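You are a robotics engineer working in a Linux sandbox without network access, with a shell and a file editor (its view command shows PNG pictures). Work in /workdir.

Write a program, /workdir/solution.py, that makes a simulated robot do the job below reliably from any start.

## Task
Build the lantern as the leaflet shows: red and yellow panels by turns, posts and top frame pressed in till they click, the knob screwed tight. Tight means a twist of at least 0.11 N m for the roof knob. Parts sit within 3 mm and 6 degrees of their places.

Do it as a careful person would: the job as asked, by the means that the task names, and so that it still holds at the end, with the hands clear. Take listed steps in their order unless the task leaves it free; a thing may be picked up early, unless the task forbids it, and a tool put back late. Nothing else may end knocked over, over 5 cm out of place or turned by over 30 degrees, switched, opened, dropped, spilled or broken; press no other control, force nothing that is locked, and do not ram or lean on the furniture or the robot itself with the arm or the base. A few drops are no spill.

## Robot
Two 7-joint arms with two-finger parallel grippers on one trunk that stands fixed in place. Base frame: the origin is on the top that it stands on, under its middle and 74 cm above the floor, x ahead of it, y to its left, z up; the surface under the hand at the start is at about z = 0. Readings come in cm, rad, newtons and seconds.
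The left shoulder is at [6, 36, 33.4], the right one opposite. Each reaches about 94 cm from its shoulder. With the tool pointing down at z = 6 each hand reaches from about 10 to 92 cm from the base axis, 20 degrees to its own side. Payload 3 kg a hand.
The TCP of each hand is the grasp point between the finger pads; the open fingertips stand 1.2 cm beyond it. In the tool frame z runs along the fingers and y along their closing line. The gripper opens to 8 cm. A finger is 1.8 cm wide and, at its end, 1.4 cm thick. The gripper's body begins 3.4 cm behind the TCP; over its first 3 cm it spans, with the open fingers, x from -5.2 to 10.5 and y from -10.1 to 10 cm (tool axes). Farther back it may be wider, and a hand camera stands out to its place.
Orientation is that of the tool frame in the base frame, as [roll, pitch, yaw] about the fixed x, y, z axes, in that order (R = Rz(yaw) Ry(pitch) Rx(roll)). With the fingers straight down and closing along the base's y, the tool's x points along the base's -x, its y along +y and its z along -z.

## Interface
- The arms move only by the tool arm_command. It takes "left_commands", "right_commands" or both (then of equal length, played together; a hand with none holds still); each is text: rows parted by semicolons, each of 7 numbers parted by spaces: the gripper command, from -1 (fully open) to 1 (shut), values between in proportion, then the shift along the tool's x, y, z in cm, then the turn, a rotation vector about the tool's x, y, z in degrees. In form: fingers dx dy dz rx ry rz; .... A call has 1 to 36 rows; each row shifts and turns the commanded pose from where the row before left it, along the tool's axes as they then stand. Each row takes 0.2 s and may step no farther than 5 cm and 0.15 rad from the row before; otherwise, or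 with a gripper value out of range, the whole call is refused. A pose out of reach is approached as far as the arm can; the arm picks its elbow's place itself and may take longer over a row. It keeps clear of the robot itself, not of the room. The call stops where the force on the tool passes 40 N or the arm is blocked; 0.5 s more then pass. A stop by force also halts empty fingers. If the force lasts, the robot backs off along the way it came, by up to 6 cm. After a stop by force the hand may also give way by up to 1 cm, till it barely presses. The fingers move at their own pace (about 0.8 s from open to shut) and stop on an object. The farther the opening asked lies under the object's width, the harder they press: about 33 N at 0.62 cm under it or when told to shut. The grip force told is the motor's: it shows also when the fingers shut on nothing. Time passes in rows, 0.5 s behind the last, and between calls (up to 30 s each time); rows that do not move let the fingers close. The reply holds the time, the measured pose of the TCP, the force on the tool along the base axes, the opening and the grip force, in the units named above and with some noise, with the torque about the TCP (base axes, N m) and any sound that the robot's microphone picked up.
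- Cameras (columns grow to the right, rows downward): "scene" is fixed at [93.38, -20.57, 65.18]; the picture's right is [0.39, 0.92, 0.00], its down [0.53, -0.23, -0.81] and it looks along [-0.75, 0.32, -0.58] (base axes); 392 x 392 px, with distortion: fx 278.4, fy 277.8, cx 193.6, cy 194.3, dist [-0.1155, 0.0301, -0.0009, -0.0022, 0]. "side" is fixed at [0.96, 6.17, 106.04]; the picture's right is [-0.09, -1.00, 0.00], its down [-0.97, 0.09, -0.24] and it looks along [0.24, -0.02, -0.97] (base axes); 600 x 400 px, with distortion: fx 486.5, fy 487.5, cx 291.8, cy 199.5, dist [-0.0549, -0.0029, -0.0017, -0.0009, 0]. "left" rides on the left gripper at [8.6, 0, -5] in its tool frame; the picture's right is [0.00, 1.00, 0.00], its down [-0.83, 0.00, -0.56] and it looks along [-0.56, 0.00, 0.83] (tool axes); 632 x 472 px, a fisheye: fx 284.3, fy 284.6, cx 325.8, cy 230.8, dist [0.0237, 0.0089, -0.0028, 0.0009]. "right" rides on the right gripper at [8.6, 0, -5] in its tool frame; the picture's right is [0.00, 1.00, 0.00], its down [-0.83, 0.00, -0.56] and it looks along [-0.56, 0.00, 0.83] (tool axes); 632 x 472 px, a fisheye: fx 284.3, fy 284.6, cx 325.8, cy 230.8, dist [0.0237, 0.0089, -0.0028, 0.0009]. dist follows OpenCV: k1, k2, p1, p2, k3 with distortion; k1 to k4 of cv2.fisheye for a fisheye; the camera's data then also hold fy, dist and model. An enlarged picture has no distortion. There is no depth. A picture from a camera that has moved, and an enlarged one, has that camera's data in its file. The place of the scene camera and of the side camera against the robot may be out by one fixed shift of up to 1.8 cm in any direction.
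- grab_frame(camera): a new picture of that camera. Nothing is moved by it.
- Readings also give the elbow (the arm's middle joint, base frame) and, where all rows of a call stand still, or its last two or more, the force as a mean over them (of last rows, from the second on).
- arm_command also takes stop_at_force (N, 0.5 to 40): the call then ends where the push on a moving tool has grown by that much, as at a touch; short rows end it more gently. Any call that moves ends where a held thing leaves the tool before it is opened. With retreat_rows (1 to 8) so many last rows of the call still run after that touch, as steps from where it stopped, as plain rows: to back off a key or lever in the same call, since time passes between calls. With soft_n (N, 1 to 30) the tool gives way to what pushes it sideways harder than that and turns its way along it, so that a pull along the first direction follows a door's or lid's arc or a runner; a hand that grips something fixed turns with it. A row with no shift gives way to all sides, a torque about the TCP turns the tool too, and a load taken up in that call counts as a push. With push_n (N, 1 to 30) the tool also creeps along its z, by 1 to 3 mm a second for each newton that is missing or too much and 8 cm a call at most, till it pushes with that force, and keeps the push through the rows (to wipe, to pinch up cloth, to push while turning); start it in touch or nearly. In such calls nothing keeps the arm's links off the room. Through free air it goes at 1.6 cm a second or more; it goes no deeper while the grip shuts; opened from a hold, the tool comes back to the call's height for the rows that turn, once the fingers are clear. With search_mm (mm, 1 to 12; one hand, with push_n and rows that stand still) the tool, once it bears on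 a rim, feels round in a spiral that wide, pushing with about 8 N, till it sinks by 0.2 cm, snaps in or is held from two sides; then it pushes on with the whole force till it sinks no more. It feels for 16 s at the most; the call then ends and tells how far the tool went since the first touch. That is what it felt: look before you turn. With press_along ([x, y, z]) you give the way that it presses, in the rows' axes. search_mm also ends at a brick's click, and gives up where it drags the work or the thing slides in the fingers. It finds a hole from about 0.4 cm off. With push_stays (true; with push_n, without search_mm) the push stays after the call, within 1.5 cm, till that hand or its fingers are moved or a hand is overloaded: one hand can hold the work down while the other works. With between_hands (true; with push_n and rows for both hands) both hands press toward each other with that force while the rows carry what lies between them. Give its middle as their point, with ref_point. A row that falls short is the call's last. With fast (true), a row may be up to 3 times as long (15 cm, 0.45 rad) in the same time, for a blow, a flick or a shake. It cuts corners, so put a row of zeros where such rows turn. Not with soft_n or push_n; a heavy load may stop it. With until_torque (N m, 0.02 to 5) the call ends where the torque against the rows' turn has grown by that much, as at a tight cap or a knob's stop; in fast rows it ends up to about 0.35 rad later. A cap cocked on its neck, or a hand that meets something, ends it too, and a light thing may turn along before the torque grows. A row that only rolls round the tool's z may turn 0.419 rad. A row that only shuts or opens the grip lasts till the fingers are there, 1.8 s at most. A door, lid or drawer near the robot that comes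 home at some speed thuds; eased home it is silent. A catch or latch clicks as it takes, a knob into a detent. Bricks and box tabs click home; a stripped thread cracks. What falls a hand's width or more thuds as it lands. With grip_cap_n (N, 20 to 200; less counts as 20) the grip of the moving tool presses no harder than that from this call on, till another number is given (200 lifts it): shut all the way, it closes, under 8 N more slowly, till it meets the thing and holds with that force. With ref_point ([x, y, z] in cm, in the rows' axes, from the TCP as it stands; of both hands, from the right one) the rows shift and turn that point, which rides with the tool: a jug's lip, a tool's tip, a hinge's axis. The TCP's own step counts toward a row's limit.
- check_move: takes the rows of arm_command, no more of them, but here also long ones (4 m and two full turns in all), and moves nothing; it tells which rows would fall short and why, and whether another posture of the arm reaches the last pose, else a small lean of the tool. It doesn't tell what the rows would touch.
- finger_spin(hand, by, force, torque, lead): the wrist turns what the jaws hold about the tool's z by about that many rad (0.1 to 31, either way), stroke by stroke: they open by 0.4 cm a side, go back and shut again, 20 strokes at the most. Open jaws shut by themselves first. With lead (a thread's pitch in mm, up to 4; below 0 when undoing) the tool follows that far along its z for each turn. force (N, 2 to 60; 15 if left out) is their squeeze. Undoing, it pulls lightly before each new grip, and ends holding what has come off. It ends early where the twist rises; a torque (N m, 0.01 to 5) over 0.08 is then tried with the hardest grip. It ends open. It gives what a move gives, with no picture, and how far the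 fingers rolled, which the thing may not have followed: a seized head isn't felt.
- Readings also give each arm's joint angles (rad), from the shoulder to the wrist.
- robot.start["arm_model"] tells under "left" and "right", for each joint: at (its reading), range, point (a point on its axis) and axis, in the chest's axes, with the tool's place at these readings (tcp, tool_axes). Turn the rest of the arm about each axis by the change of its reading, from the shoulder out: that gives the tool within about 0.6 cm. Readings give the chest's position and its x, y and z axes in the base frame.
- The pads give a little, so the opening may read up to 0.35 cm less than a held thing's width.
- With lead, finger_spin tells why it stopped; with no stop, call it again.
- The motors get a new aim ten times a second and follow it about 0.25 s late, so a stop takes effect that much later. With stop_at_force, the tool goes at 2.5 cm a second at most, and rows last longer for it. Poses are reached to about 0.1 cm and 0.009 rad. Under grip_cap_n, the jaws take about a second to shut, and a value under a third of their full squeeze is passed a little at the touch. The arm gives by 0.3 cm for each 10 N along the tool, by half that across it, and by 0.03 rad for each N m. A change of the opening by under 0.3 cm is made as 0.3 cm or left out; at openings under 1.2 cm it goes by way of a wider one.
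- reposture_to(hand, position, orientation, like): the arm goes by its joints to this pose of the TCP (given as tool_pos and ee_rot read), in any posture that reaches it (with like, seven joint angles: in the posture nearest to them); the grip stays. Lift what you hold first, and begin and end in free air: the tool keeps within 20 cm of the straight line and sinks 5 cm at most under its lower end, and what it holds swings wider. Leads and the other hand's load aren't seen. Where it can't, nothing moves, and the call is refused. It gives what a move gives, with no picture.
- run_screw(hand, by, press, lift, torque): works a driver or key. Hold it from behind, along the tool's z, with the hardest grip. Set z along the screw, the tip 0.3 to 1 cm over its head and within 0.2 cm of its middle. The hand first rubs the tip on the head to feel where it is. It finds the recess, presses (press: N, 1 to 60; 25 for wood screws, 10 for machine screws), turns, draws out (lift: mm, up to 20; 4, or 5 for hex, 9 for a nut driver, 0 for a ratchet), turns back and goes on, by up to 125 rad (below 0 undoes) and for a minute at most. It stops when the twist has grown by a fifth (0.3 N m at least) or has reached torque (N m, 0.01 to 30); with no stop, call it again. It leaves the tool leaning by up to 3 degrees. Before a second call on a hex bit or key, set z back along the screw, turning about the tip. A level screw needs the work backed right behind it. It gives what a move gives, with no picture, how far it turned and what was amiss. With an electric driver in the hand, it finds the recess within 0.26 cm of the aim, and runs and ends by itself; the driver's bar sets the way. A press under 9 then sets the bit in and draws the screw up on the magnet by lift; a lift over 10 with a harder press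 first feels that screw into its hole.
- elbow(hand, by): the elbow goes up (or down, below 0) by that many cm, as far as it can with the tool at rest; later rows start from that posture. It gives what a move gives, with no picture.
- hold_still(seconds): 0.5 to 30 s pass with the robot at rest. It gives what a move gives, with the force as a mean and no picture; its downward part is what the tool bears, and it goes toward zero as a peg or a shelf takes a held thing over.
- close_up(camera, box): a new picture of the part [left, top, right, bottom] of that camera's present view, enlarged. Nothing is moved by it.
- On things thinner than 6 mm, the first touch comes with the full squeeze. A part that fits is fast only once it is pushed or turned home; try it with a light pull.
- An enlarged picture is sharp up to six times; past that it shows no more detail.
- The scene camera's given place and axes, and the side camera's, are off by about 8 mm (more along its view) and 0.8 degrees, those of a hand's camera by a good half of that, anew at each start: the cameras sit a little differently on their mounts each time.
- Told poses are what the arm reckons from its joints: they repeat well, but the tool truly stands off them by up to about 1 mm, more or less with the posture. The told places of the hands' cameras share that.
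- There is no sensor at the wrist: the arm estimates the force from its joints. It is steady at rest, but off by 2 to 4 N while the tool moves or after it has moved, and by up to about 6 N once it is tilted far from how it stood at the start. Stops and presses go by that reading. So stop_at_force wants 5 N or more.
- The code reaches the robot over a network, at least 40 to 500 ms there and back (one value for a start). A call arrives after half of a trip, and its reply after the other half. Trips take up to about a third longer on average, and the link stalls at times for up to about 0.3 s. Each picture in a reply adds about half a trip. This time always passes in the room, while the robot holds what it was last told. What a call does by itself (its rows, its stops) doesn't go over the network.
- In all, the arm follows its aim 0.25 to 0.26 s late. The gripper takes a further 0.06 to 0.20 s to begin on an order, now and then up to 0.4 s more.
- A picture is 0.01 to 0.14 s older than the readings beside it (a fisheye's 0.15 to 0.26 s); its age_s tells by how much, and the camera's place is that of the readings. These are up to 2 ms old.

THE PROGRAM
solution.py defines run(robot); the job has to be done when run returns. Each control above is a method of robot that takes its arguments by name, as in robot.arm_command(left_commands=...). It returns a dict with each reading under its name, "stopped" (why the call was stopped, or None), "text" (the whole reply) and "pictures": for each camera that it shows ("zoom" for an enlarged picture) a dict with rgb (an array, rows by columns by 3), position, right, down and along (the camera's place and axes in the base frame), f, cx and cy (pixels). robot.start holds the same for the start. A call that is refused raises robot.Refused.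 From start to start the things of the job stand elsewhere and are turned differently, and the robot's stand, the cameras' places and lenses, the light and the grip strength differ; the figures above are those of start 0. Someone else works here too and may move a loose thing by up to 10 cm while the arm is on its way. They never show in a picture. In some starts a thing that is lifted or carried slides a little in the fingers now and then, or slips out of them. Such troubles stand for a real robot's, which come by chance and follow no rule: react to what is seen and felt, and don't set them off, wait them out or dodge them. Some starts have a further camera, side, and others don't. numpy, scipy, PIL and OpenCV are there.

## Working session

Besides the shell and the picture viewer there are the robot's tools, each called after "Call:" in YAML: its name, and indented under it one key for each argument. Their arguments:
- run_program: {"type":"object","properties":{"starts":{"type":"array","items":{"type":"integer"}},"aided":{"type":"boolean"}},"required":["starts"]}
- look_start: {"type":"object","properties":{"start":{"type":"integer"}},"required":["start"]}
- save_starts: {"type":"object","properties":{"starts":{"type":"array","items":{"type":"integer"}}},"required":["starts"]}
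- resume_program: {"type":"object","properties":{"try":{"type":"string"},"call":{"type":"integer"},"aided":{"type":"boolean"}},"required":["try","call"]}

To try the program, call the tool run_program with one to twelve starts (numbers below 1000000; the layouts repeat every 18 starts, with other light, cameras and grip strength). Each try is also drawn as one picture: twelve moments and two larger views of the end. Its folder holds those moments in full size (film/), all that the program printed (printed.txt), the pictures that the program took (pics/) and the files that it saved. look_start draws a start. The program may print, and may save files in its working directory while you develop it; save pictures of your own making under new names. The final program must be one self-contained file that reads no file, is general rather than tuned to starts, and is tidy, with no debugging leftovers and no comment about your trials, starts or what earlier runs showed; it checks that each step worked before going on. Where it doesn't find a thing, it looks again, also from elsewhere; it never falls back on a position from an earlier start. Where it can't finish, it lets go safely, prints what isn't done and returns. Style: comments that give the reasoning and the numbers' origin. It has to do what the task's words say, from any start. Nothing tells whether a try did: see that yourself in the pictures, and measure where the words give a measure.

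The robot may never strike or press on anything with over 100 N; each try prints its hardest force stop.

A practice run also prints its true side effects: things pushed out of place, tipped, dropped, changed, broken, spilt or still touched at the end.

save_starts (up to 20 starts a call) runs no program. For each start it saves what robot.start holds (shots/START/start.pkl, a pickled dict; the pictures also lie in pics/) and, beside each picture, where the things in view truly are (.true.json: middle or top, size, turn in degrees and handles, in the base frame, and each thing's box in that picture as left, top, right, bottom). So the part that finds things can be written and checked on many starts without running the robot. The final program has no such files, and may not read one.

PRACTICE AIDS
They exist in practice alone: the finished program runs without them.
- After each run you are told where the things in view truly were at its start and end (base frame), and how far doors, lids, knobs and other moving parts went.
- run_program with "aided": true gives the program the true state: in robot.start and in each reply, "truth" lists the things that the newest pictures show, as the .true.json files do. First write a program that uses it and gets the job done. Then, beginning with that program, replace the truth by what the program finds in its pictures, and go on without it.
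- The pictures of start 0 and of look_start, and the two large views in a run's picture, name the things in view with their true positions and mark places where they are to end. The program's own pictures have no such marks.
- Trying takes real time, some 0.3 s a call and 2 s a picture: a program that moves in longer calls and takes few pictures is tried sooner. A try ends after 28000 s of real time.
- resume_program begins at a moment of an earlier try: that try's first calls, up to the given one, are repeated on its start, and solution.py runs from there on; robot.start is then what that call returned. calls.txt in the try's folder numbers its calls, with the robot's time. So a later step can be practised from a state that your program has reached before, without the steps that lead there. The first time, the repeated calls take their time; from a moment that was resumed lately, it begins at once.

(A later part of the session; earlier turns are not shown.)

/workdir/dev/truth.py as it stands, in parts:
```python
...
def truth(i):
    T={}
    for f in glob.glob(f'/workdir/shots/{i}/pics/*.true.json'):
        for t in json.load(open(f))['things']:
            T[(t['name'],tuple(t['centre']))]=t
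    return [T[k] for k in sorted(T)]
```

```bash
cd /workdir; ls; ls dev runs; cat solution.py
```

```text
dev
pics
runs
shots
solution.py
start0
view
dev:
exlib.py
geo.py
kin.py
m1.py
m2.py
m3.py
m4.py
m5.py
m6.py
m7.py
m8.py
mont.py
mount0r.npy
mount16l.npy
mount16r.npy
probe1.txt
truth.py

runs:
002_start0
003_start0
004_start16
005_start16
006_start9
007_start4
008_start18
008_start19
008_start20
008_start21
008_start22
008_start23
008_start24
008_start25
008_start26
import numpy as np, time, pickle, os
from scipy.spatial.transform import Rotation as Rot
from PIL import Image
def down(yaw=0,pitch=0,roll=0):
    return Rot.from_euler('z',yaw,degrees=True).as_matrix()@Rot.from_euler('y',pitch,degrees=True).as_matrix()@Rot.from_euler('x',roll,degrees=True).as_matrix()@np.diag([-1.,1,-1])
class X:
    def __init__(s,robot):
        s.r=robot; s.S=robot.start; s.g={'left':-1,'right':-1}; s.aim={h:s.pose(h) for h in s.g}
    def pose(s,h):
        return np.array(s.S[h+'_tool_pos'],float), Rot.from_euler('xyz',s.S[h+'_ee_rot']).as_matrix()
    def rows(s,h,p,R,big=False,step=4.5):
        p0,R0=s.aim[h]; p=np.array(p,float)
        rv=Rot.from_matrix(R0.T@R).as_rotvec()
        n=int(max(1,np.ceil(np.linalg.norm(p-p0)/step),np.ceil(np.linalg.norm(rv)/0.14)))
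        rows=[]
        for k in range(n):
            Rk=R0@Rot.from_rotvec(rv*k/n).as_matrix()
            d=Rk.T@(p-p0)/n
            rows.append(' '.join('%.4f'%v for v in [s.g[h],*d,*np.degrees(rv/n)]))
        return rows
    def extra(s,r):
        return [l for l in r['text'].split('\n') if not l.startswith(('left_','right_','chest','clock','right joints allow','left joints allow'))]
    def cmd(s,h,rows,**k):
        s.S=s.r.arm_command(**{h+'_commands':';'.join(rows)},**k)
        S=s.S
        print('  ',S[h+'_tool_pos'],S[h+'_ee_rot'],'F',S[h+'_contact_force'],'w',S[h+'_gripper_width'],S[h+'_grasp_force'],S['stopped'],S['clock'],s.extra(S))
    def go(s,h,p,R,step=4.5,**k):
        print('go',h,np.round(p,2).tolist(),end='')
        rows=s.rows(h,p,R,step=step)
        for i in range(0,len(rows),36): s.cmd(h,rows[i:i+36],**k)
        s.aim[h]=(np.array(p,float),R)
        q,Q=s.pose(h)
        if s.S['stopped'] or np.linalg.norm(q-p)>.5 or Rot.from_matrix(Q.T@R).magnitude()>.03: s.aim[h]=(q,Q); print('   resync')
    def grip(s,h,g,**k):
        s.g[h]=g; s.cmd(h,['%f 0 0 0 0 0 0'%g],**k)
    def shot(s,h,name,box=None):
        r=s.r.grab_frame(camera=h) if box is None else s.r.close_up(camera=h,box=[int(b) for b in box])
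        p=list(r['pictures'].values())[0]
        Image.fromarray(p['rgb']).save(name+'.png')
        pickle.dump(dict(pic=p,S={k:v for k,v in s.S.items() if k!='pictures'},hand=h,truth=r.get('truth')),open(name+'.pkl','wb'))
        return p
    def zoom(s,h,name,P,half):
        p,R=s.pose(h)
        c=p+R@np.array([8.6,0,-5]); A=np.array([[0,1,0],[-.827,0,-.562],[-.562,0,.827]])@R.T
        v=A@(np.array(P)-c); th=np.arctan2(np.hypot(v[0],v[1]),v[2]); r=th*(1+.0237*th**2+.0089*th**4)*284.3
        u=np.array([325.8,230.8])+r*v[:2]/np.hypot(v[0],v[1])
        return s.shot(h,name,[max(0,u[0]-half),max(0,u[1]-half),min(632,u[0]+half),min(472,u[1]+half)])

    def view(s,h,P,dist,yaw,pitch):
        """camera at dist from P, looking at it; pitch = tool pitch"""
        R=down(yaw,pitch); al=R@np.array([-.45,0,.893])
        s.go(h,np.array(P)-al*dist-R@np.array([8.6,0,-5]),R)
    def snap(s,h,name,P,half):
        s.S=s.r.hold_still(seconds=.5); s.zoom(h,name,P,half)

    def width(s,h,w,**k): s.grip(h,1-w/4,**k)
    def rel(s,h,d,**k): s.go(h,s.aim[h][0]+np.array(d),s.aim[h][1],**k)
    def rest(s,h,t=.5):
        s.S=s.r.hold_still(seconds=t); print('   rest',s.S[h+'_tool_pos'],s.S[h+'_contact_force'],s.S[h+'_wrist_torque'],s.S[h+'_gripper_width'],s.extra(s.S))

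    def chk(s,h,way):
        p0,R0=s.aim[h]; rows=[]
        for p,R in way:
            p=np.array(p,float); rv=Rot.from_matrix(R0.T@R).as_rotvec()
            rows.append(' '.join('%.4f'%v for v in [s.g[h],*(R0.T@(p-p0)),*np.degrees(rv)])); p0,R0=p,R
        return s.r.check_move(**{h+'_commands':';'.join(rows)})['text']
def code(t):
    if 'every row' in t: return 'OK '
    a='b' if "robot's body" in t else 'o' if 'other arm' in t else 'j' if 'at its end' in t else '?'
    return a+('- ' if 'no clear posture' in t else '+ ')
def run(robot):
    x=X(robot)
    for h,sg in (('right',1),('left',-1)):
        p,R=x.aim[h]
        x.go(h,[p[0],p[1],37],R); x.go(h,[38,-sg*34,36],down(sg*15))
    for h,sg in (('right',1),('left',-1)):
        x.shot(h,h[0]+'s0')
        x.go(h,[38,-sg*29,36],down(sg*90)); x.shot(h,h[0]+'s1')
        x.go(h,[34,-sg*24,36],down(sg*175)); x.shot(h,h[0]+'s2')
        B=np.array([t['centre'] for t in x.S['truth'] if t['name']=='lantern base'][0]); B[2]=2.4
        for i,(yaw,z,back) in enumerate([(180,20,-2),(90,14,0),(0,17,3)]):
            a=np.radians(sg*yaw)
            x.go(h,[B[0]-back*np.cos(a),B[1]-back*np.sin(a),z],down(sg*yaw))
            x.zoom(h,h[0]+'c%d'%i,B,2700/(z+6))
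        x.go(h,[40,-sg*20,30],down(0)); x.go(h,[45,-sg*48,38],down(0))
```

```bash
cd /workdir; cat dev/geo.py; cat dev/kin.py; cat dev/m3.py; cat dev/m4.py
```

```text
import numpy as np, cv2, pickle
from scipy.spatial.transform import Rotation as Rot
from scipy.optimize import least_squares
from scipy import ndimage as ndi
class Cam:
    def __init__(s,p,mount=np.zeros(6)):
        s.p=p; s.rgb=p['rgb']; s.f=p['f']; s.fy=p.get('fy',p['f']); s.cx=p['cx']; s.cy=p['cy']
        s.dist=p.get('dist'); s.model=p.get('model')
        A=np.array([p['right'],p['down'],p['along']],float).T
        U,_,V=np.linalg.svd(A); s.A0=U@V; s.c0=np.array(p['position'],float)
        s.set(mount)
    def set(s,m):
        s.c=s.c0+s.A0@m[:3]; s.A=s.A0@Rot.from_rotvec(m[3:6]).as_matrix(); return s
    def proj(s,P):
        v=(np.asarray(P,float)-s.c)@s.A
        if s.model=='fisheye':
            r=np.hypot(v[...,0],v[...,1])+1e-12; t=np.arctan2(r,v[...,2]); k=s.dist; t2=t*t
            d=t*(1+t2*(k[0]+t2*(k[1]+t2*(k[2]+t2*k[3]))))/r
        else: d=1/v[...,2]
        return np.stack([s.cx+s.f*v[...,0]*d,s.cy+s.fy*v[...,1]*d],-1)
    def ray(s,uv):
        uv=np.asarray(uv,float); x=(uv[...,0]-s.cx)/s.f; y=(uv[...,1]-s.cy)/s.fy
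        if s.model=='fisheye':
            r=np.hypot(x,y)+1e-12; t=r.copy(); k=s.dist
            for _ in range(8):
                t2=t*t; t=r/(1+t2*(k[0]+t2*(k[1]+t2*(k[2]+t2*k[3]))))
            v=np.stack([np.sin(t)*x/r,np.sin(t)*y/r,np.cos(t)],-1)
        else:
            v=np.stack([x,y,np.ones_like(x)],-1); v/=np.linalg.norm(v,axis=-1,keepdims=True)
        return v@s.A.T
    def onz(s,uv,z):
        d=s.ray(uv); return s.c+d*((z-s.c[2])/d[...,2])[...,None]
    def plane(s,o,ex,ey,xs,ys):
        P=np.array(o,float)+xs[None,:,None]*np.array(ex,float)+ys[:,None,None]*np.array(ey,float)
        u=s.proj(P).astype(np.float32)
        return cv2.remap(s.rgb,u[...,0],u[...,1],cv2.INTER_CUBIC)
def load(f,m=np.zeros(6)):
    d=pickle.load(open(f,'rb')); c=Cam(d['pic'],m); c.S=d['S']; c.hand=d['hand']
    c.tp=np.array(c.S[c.hand+'_tool_pos']); c.tR=Rot.from_euler('xyz',c.S[c.hand+'_ee_rot']).as_matrix()
    return c
def grid(img,xs,ys,step=1,gain=1.6):
    img=np.clip(img.astype(float)*gain,0,255).astype(np.uint8).copy()
    ov=img.copy()
    for x in np.arange(np.ceil(min(xs)/step)*step,max(xs),step):
        i=int(round((x-xs[0])/(xs[1]-xs[0]))); cv2.line(ov,(i,0),(i,len(ys)),(0,255,0),1); cv2.putText(img,'%g'%round(x,2),(i+2,12),0,.4,(255,255,255),1);cv2.putText(ov,'%g'%round(x,2),(i+2,12),0,.4,(255,255,255),1)
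    for y in np.arange(np.ceil(min(ys)/step)*step,max(ys),step):
        i=int(round((y-ys[0])/(ys[1]-ys[0]))); cv2.line(ov,(0,i),(len(xs),i),(0,255,0),1); cv2.putText(img,'%g'%round(y,2),(2,i-2),0,.4,(255,255,255),1);cv2.putText(ov,'%g'%round(y,2),(2,i-2),0,.4,(255,255,255),1)
    return cv2.addWeighted(img,.7,ov,.3,0)
def save(img,f='/workdir/view/a.png'): cv2.imwrite(f,img[...,::-1])
def logimg(c,s=1.0):
    if not hasattr(c,'L'): c.L=cv2.GaussianBlur(c.rgb.astype(np.float32),(0,0),s)+4
    return c.L
def search(c,P,T,O,W,reach):
    """P points, T tangents, O outward dirs, W (n,3) channel weights: feature rises outward. reach px"""
    u=c.proj(P); t=c.proj(P+.01*T)-u; n=np.stack([t[:,1],-t[:,0]],1); n/=np.linalg.norm(n,axis=1,keepdims=True)+1e-12
    n*=np.sign(((c.proj(P+.01*O)-u)*n).sum(1))[:,None]
    t=np.stack([-n[:,1],n[:,0]],1)
    s=np.arange(-reach-2,reach+2.01,.5)
    L=logimg(c); acc=0
    for k in (-2,0,2):
        g=(u[:,None]+s[None,:,None]*n[:,None]+k*t[:,None]).astype(np.float32)
        acc=acc+cv2.remap(L,g[...,0],g[...,1],cv2.INTER_LINEAR,borderMode=cv2.BORDER_REPLICATE)/3
    acc=acc/acc.mean(1,keepdims=True)
    if W is None:
        d=np.linalg.norm(acc[:,6:]-acc[:,:-6],axis=2)
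    else:
        f=(acc*W[:,None]).sum(2) if W.ndim==2 else acc@W; d=f[:,6:]-f[:,:-6]
    s=s[3:-3]
    k=np.clip(np.argmax(d[:,1:-1]*np.exp(-.5*(s[1:-1]/reach)**2),1)+1,1,len(s)-2); i=np.arange(len(k))
    a,b,e=d[i,k-1],d[i,k],d[i,k+1]
    off=s[k]+.5*np.clip((a-e)/(2*(a-2*b+e)-1e-9),-1,1)
    H,Wd=L.shape[:2]
    ok=(b>.06)&(u[:,0]>3)&(u[:,1]>3)&(u[:,0]<Wd-4)&(u[:,1]<H-4)
    return u+off[:,None]*n,n,ok
def fit(cams,model,q0,reaches,mount=None,prior=None,show=None):
    """model(q,cam)->P,T,O,W ; mount(q)->6"""
    q=np.array(q0,float)
    for r in reaches:
        obs=[]
        for c in cams:
            if mount: c.set(mount(q,c))
            P,T,O,W=model(q,c); obs.append(search(c,P,T,O,W,r))
        def res(q):
            out=[]
            for c,(m,n,ok) in zip(cams,obs):
                if mount: c.set(mount(q,c))
                P=model(q,c)[0]
                out.append((((c.proj(P)-m)*n).sum(1))[ok])
            if prior: out.append(prior(q))
            return np.concatenate(out)
        q=least_squares(res,q,loss='cauchy',f_scale=max(.5,r/5),max_nfev=15).x
    e=res(q); print('n',len(e),'med',np.median(abs(e)).round(3),'inl',(abs(e)<1).mean().round(2))
    if show:
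        ims=[]
        for c,(m,n,ok) in zip(cams,obs):
            im=np.clip(c.rgb*1.4,0,255).astype(np.uint8)
            for p in c.proj(model(q,c)[0]): cv2.circle(im,tuple(int(v) for v in (p*16)),16,(0,255,0),-1,cv2.LINE_AA,4)
            ims.append(im)
        save(np.hstack(ims[:3]))
    return q
def Rz(a): return Rot.from_euler('z',a).as_matrix()
def frame_of(axis):
    a=np.asarray(axis,float); a=a/np.linalg.norm(a); e=np.cross(a,[1,0,0] if abs(a[0])<.8 else [0,1,0]); e/=np.linalg.norm(e)
    return np.stack([e,np.cross(a,e),a],1)
def lathe(prof,eye,n=20,per=4):
    """outline candidates in the solid's frame"""
    prof=np.asarray(prof,float); P=[];T=[]
    g=np.arctan2(eye[1],eye[0]); D=np.hypot(eye[0],eye[1])
    for (r0,h0),(r1,h1) in zip(prof[:-1],prof[1:]):
        if True:
            k=(r1-r0)/max(h1-h0,1e-4); c=np.clip((r0+k*(eye[2]-h0))/D,-1,1)
            for sg in (-1,1):
                a=g+sg*np.arccos(c); s=np.linspace(.15,.85,per)[:,None]
                A=np.array([r0*np.cos(a),r0*np.sin(a),h0]); B=np.array([r1*np.cos(a),r1*np.sin(a),h1])
                P.append(A+s*(B-A)); T.append((B-A)/np.linalg.norm(B-A)+0*s)
    a=g+np.linspace(0,2*np.pi,n,endpoint=False)
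    for r,h in prof:
        P.append(np.stack([r*np.cos(a),r*np.sin(a),h+0*a],1)); T.append(np.stack([-np.sin(a),np.cos(a),0*a],1))
    P=np.vstack(P);T=np.vstack(T); d=P-eye; d/=np.linalg.norm(d,axis=1,keepdims=True); N=np.cross(T,d); N/=np.linalg.norm(N,axis=1,keepdims=True)+1e-9
    def hit(Q):
        X=Q[:,None]+d[:,None]*np.arange(-6,6.001,.02)[None,:,None]
        return (np.hypot(X[...,0],X[...,1])<np.interp(X[...,2],prof[:,1],prof[:,0],left=-1,right=-1)).any(1)
    a,b=hit(P+.03*N),hit(P-.03*N)
    return P,T,N*np.where(a,-1,1)[:,None],a!=b
import numpy as np, pickle
from scipy.spatial.transform import Rotation as Rot
def rot(a,t):
    K=np.array([[0,-a[2],a[1]],[a[2],0,-a[0]],[-a[1],a[0],0]]); return np.eye(3)+np.sin(t)*K+(1-np.cos(t))*K@K
if __name__=='__main__':
  np.set_printoptions(precision=3,suppress=True,linewidth=150)
  for i in (0,5):
    s=pickle.load(open(f'/workdir/shots/{i}/start.pkl','rb'))
    for h in ('left','right'):
        m=s['arm_model'][h]; R=np.eye(3); t=np.zeros(3); out=[]
        for p,a,q in zip(m['point'],m['axis'],m['at']):
            p=R@p+t; a=R@a; a/=np.linalg.norm(a); out.append((p.round(2).tolist(),a.round(2).tolist())); Q=rot(a,-q); R=Q@R; t=Q@(t-p)+p
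        print(h,out,R@m['tcp']+t,(R@np.array(m['tool_axes']).T).round(3).tolist())
import sys; sys.path.insert(0,'/workdir/dev')
from geo import *
np.set_printoptions(precision=3,suppress=True,linewidth=150)
def base(x,y,a,z,Rh=6.4,rh=.45,sw=.19,dz=.15,Rt=8.3,c=None):
    P=[];T=[];O=[];W=[]
    for k in range(6):
        b=a+k*np.pi/3; e=np.array([np.cos(b),np.sin(b),0]); m=np.array([np.cos(b+np.pi/6),np.sin(b+np.pi/6),0]); t=np.array([-m[1],m[0],0])
        g=np.linspace(0,2*np.pi,16,endpoint=False); n=np.stack([np.cos(g),np.sin(g),0*g],1)
        P.append(Rh*e+rh*n-[0,0,dz]); T.append(np.cross([0,0,1],n)); O.append(n); W.append(np.tile([.4,.4,.2],(16,1)))
        s=np.linspace(-1.9,1.9,9)[:,None]
        for sg in (-1,1):
            P.append(m*(Rh*.866025+sg*sw)+t*s-[0,0,dz]); T.append(t+0*s); O.append(sg*m+0*s); W.append(np.tile([.4,.4,.2],(9,1)))
        v=np.array([x,y,z])+m*7-c.c0
        P.append(m*Rt*.866025+t*s*1.8); T.append(t+0*s); O.append(m+0*s); W.append(np.tile([-1,1,0.],(9,1))*(v@m>.3*abs(v[2])))
    return np.vstack(P)+[x,y,z],np.vstack(T),np.vstack(O),np.vstack(W)
if __name__=='__main__':
  for h in 'rl':
    cams=[load(f'/workdir/runs/004_start16/{h}cal{i}.pkl') for i in range(6)]
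    # per view offset first
    per=[]
    for c in cams:
        best=None
        q=fit([c],lambda q,c:base(q[0],q[1],q[2],2.4,c=c),[39,0,-np.pi/2],[30,20,10,6,4]); per.append(q)
    print(np.array(per))
    def r(q): 
        return np.concatenate([ (Cam(c.p,q[:6]).proj(np.array([[q[6]+6*np.cos(k),q[7]+6*np.sin(k),2.4] for k in range(6)]))-Cam(c.p).proj(np.array([[p[0]+6*np.cos(k),p[1]+6*np.sin(k),2.4] for k in range(6)]))).ravel() for c,p in zip(cams,per)]+[q[3:6]*1000])
    q0=least_squares(r,[0,0,0,0,0,0,39,0]).x; print(q0)
    q=fit(cams,lambda q,c:base(*q[6:],c=c),[*q0,-np.pi/2,2.4,6.4,.45,.19,.15,8.3],[12,8,5,3,3],mount=lambda q,c:q[:6],show=1)
    print(q); np.save(f'/workdir/dev/mount16{h}.npy',q[:6])
    for c in cams:
        print(fit([c],lambda p,c:base(*p,*q[10:],c=c),q[6:10],[3,3])-q[6:10])
import sys; sys.path.insert(0,'/workdir/dev')
from m3 import *
sets={'16r':([f'004_start16/rcal{i}' for i in range(6)],[39,0,-90]),'16l':([f'004_start16/lcal{i}' for i in range(6)],[39,0,-90]),'0r':([f'003_start0/bz{i}' for i in range(5)],[31.3,5.1,-92])}
D=(6.0,.42,.19,.15,7.9)
for name,(fs,B) in sets.items():
    cams=[load(f'/workdir/runs/{f}.pkl') for f in fs]; a=np.radians(B[2])
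    per=[]
    for c in cams:
        # dark blobs: coarse scale/shift search
        L=logimg(c).mean(2); best=None
        P,T,O,W=base(0,0,a,0,*D,c=c); k=W[:,0]>0; Pi=(P-.15*O)[k]; Po=(P+.25*O)[k]
        for z in np.arange(1,4,.4):
          for dx in np.arange(-1,1,.12):
            for dy in np.arange(-1,1,.12):
                o=[B[0]+dx,B[1]+dy,z]; u=c.proj(Pi+o).astype(np.float32); v=c.proj(Po+o).astype(np.float32)
                s=(cv2.remap(L,v[None,:,0],v[None,:,1],1,borderMode=1)-cv2.remap(L,u[None,:,0],u[None,:,1],1,borderMode=1)).mean()
                if best is None or s>best[0]: best=(s,o)
        o=best[1]
        q=fit([c],lambda q,c:base(*q,*D,c=c),[o[0],o[1],a,o[2]],[6,4,3]); per.append(q)
    def r(q): 
        return np.concatenate([ (Cam(c.p,q[:6]).proj(np.array([[q[6]+6*np.cos(k),q[7]+6*np.sin(k),2.4] for k in range(6)]))-Cam(c.p).proj(np.array([[p[0]+6*np.cos(k),p[1]+6*np.sin(k),p[3]] for k in range(6)]))).ravel() for c,p in zip(cams,per)]+[q[3:6]*100])
    q0=least_squares(r,[0,0,0,0,0,0,*B[:2]]).x
    q=fit(cams,lambda q,c:base(*q[6:],c=c),[*q0,a,2.4,*D],[6,4,3,3],mount=lambda q,c:q[:6],show=name=='16l',prior=(lambda q:[(q[10]-6)*1000]) if name=='0r' else None)
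    print(name,q); np.save(f'/workdir/dev/mount{name}.npy',q[:6])
    for c in cams:
        print(fit([c],lambda p,c:base(*p,*q[10:],c=c),q[6:10],[3,3])-q[6:10])
```

View /workdir/start0/pics/000_side.png

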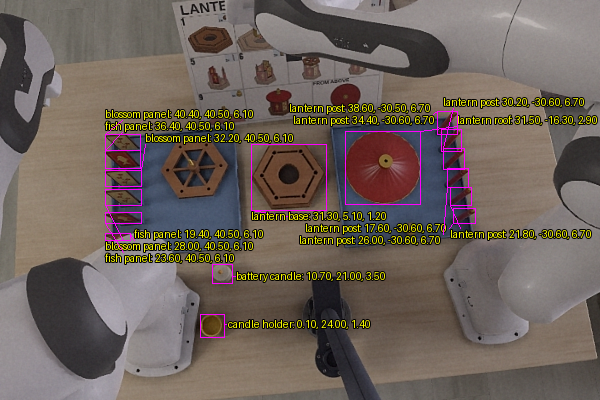

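```bash
cd /workdir; cat dev/mont.py dev/truth.py; python3 dev/mont.py 3 1 runs/008_start18/{ls0,ls1,ls2,rs0,rs1,rs2}.png; python3 -c "
import sys; sys.path.insert(0,'dev')
from truth import *
for t in truth(16): print(t)
" | cut -c1-260
```

```text
import sys
from PIL import Image
def mont(files,out='/workdir/view/a.png',cols=3,scale=1):
    ims=[Image.open(f).convert('RGB') for f in files]
    if scale!=1: ims=[i.resize((int(i.width*scale),int(i.height*scale)),Image.LANCZOS) for i in ims]
    w=max(i.width for i in ims)
    rows=[ims[k:k+cols] for k in range(0,len(ims),cols)]
    hs=[max(i.height for i in r) for r in rows]
    W=Image.new('RGB',(w*min(cols,len(ims)),sum(hs)))
    y=0
    for r,h in zip(rows,hs):
        for k,i in enumerate(r): W.paste(i,(k*w,y))
        y+=h
    W.save(out)
if __name__=='__main__':
    mont(sys.argv[3:],cols=int(sys.argv[1]),scale=float(sys.argv[2]))
import json,glob
def truth(i):
    T={}
    for f in glob.glob(f'/workdir/shots/{i}/pics/*.true.json'):
        for t in json.load(open(f))['things']:
            T[(t['name'],tuple(t['centre']))]=t
    return [T[k] for k in sorted(T)]
{'name': 'battery candle', 'centre': [14.7, 24.1, 3.5], 'size': [3.6, 3.6, 7.0], 'yaw': 100.0, 'tilt': 0, 'foot_top_z': [0.0, 7.0]}
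{'name': 'blossom panel', 'centre': [35.3, 35.5, 6.1], 'size': [4.4, 0.3, 11.0], 'yaw': -88.0, 'tilt': 1, 'foot_top_z': [0.6, 11.6], 'box': [268, -25, 330, 2]}
{'name': 'blossom panel', 'centre': [39.5, 35.6, 6.1], 'size': [4.4, 0.3, 11.0], 'yaw': -88.0, 'tilt': 1, 'foot_top_z': [0.6, 11.6], 'box': [273, 25, 331, 38]}
{'name': 'blossom panel', 'centre': [47.7, 35.8, 6.1], 'size': [4.4, 0.3, 11.0], 'yaw': -88.0, 'tilt': 1, 'foot_top_z': [0.6, 11.6], 'box': [281, 104, 334, 125]}
{'name': 'candle holder', 'centre': [25.4, -2.7, 1.4], 'size': [4.5, 4.5, 2.8], 'yaw': -48.0, 'tilt': 0, 'foot_top_z': [0.0, 2.8], 'box': [31, -30, 75, 24]}
{'name': 'fish panel', 'centre': [26.7, 35.2, 6.1], 'size': [4.4, 0.3, 11.0], 'yaw': -88.0, 'tilt': 1, 'foot_top_z': [0.6, 11.6], 'box': [265, -106, 327, -75]}
{'name': 'fish panel', 'centre': [30.9, 35.3, 6.1], 'size': [4.4, 0.3, 11.0], 'yaw': -88.0, 'tilt': 1, 'foot_top_z': [0.6, 11.6], 'box': [261, -79, 329, -33]}
{'name': 'fish panel', 'centre': [43.7, 35.7, 6.1], 'size': [4.4, 0.3, 11.0], 'yaw': -88.0, 'tilt': 1, 'foot_top_z': [0.6, 11.6], 'box': [277, 69, 333, 82]}
{'name': 'lantern base', 'centre': [39.0, 0.0, 1.2], 'size': [17.0, 14.7, 2.4], 'yaw': -90.0, 'tilt': 0, 'foot_top_z': [0.0, 2.4], 'box': [13, 2, 133, 145]}
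{'name': 'lantern post', 'centre': [27.8, -35.2, 6.7], 'size': [1.2, 1.2, 12.1], 'yaw': -91.0, 'tilt': 0, 'foot_top_z': [0.6, 12.7]}
{'name': 'lantern post', 'centre': [32.0, -35.2, 6.7], 'size': [1.2, 1.2, 12.1], 'yaw': -91.0, 'tilt': 0, 'foot_top_z': [0.6, 12.7]}
{'name': 'lantern post', 'centre': [36.2, -35.3, 6.7], 'size': [1.2, 1.2, 12.1], 'yaw': -91.0, 'tilt': 0, 'foot_top_z': [0.6, 12.7]}
{'name': 'lantern post', 'centre': [40.4, -35.4, 6.7], 'size': [1.2, 1.2, 12.1], 'yaw': -91.0, 'tilt': 0, 'foot_top_z': [0.6, 12.7]}
{'name': 'lantern post', 'centre': [44.6, -35.5, 6.7], 'size': [1.2, 1.2, 12.1], 'yaw': -91.0, 'tilt': 0, 'foot_top_z': [0.6, 12.7]}
{'name': 'lantern post', 'centre': [48.8, -35.5, 6.7], 'size': [1.2, 1.2, 12.1], 'yaw': -91.0, 'tilt': 0, 'foot_top_z': [0.6, 12.7]}
{'name': 'lantern roof', 'centre': [42.0, -21.1, 2.9], 'size': [17.0, 17.0, 4.6], 'yaw': -91.0, 'tilt': 0, 'foot_top_z': [0.6, 5.2], 'box': [-7, 60, 54, 173]}
```

View /workdir/view/a.png

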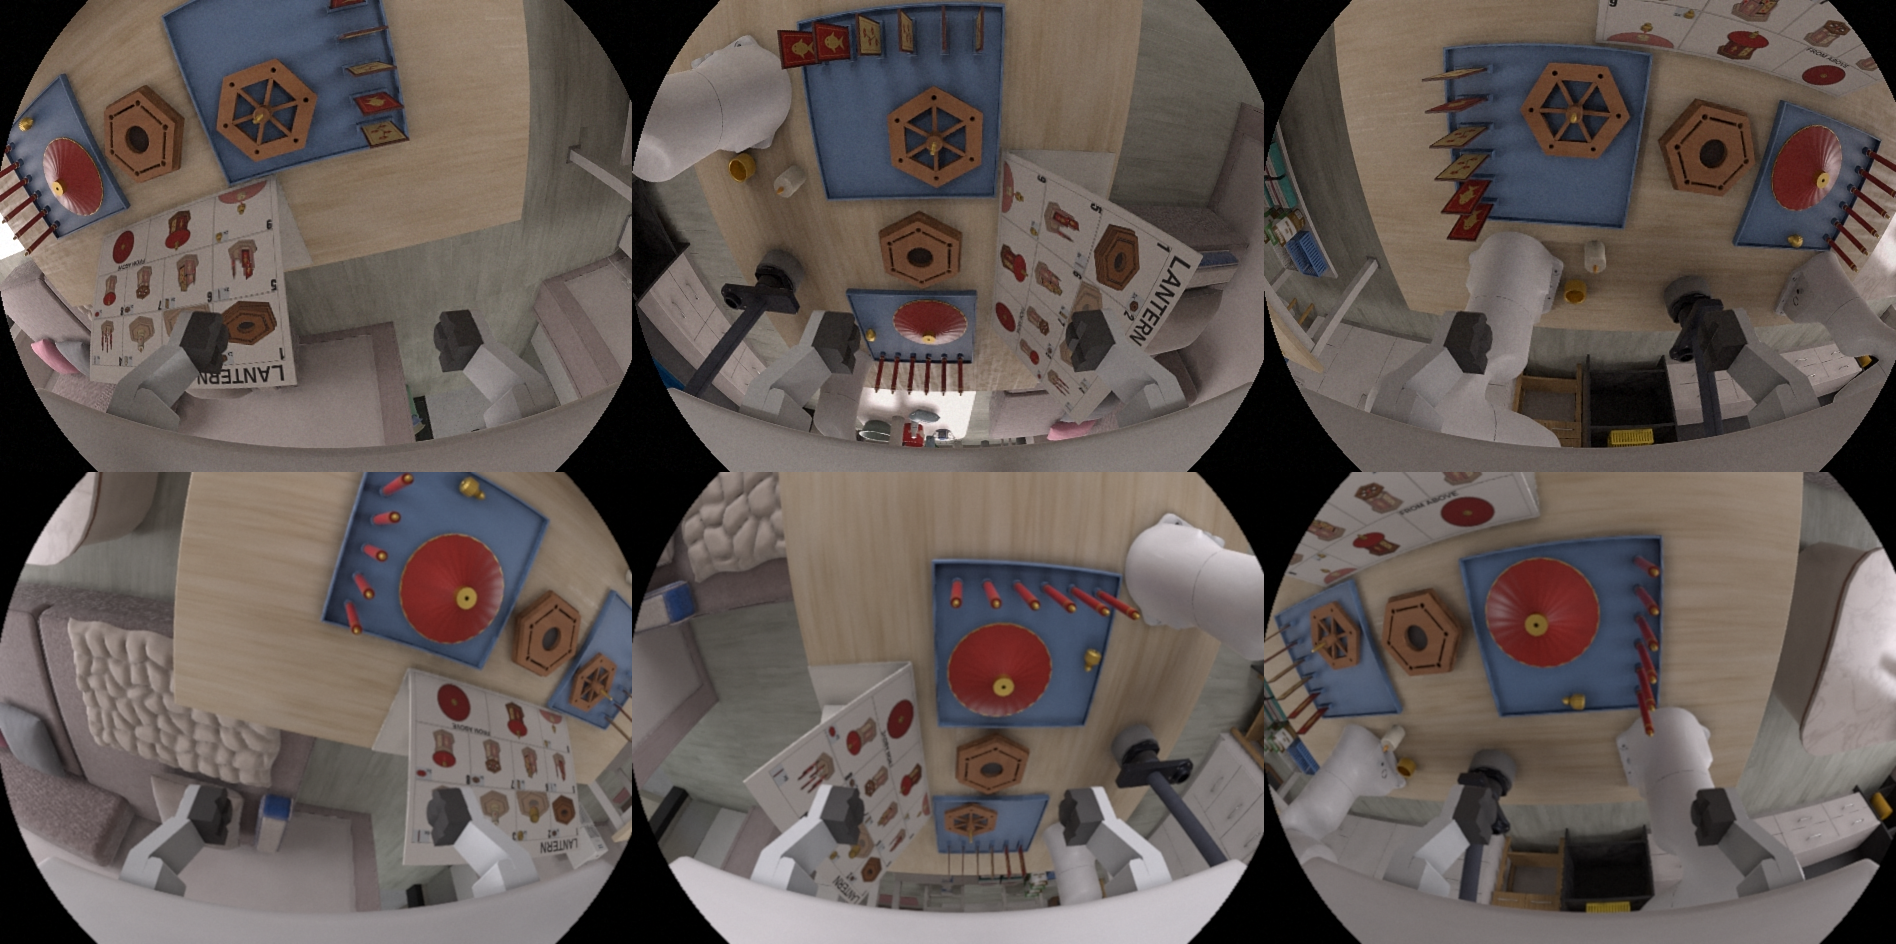

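```bash
cd /workdir; sed -i '1a print=lambda *a,**k:None' solution.py; cp solution.py dev/collect.py; head -3 solution.py
```

```text
import numpy as np, time, pickle, os
print=lambda *a,**k:None
from scipy.spatial.transform import Rotation as Rot
```

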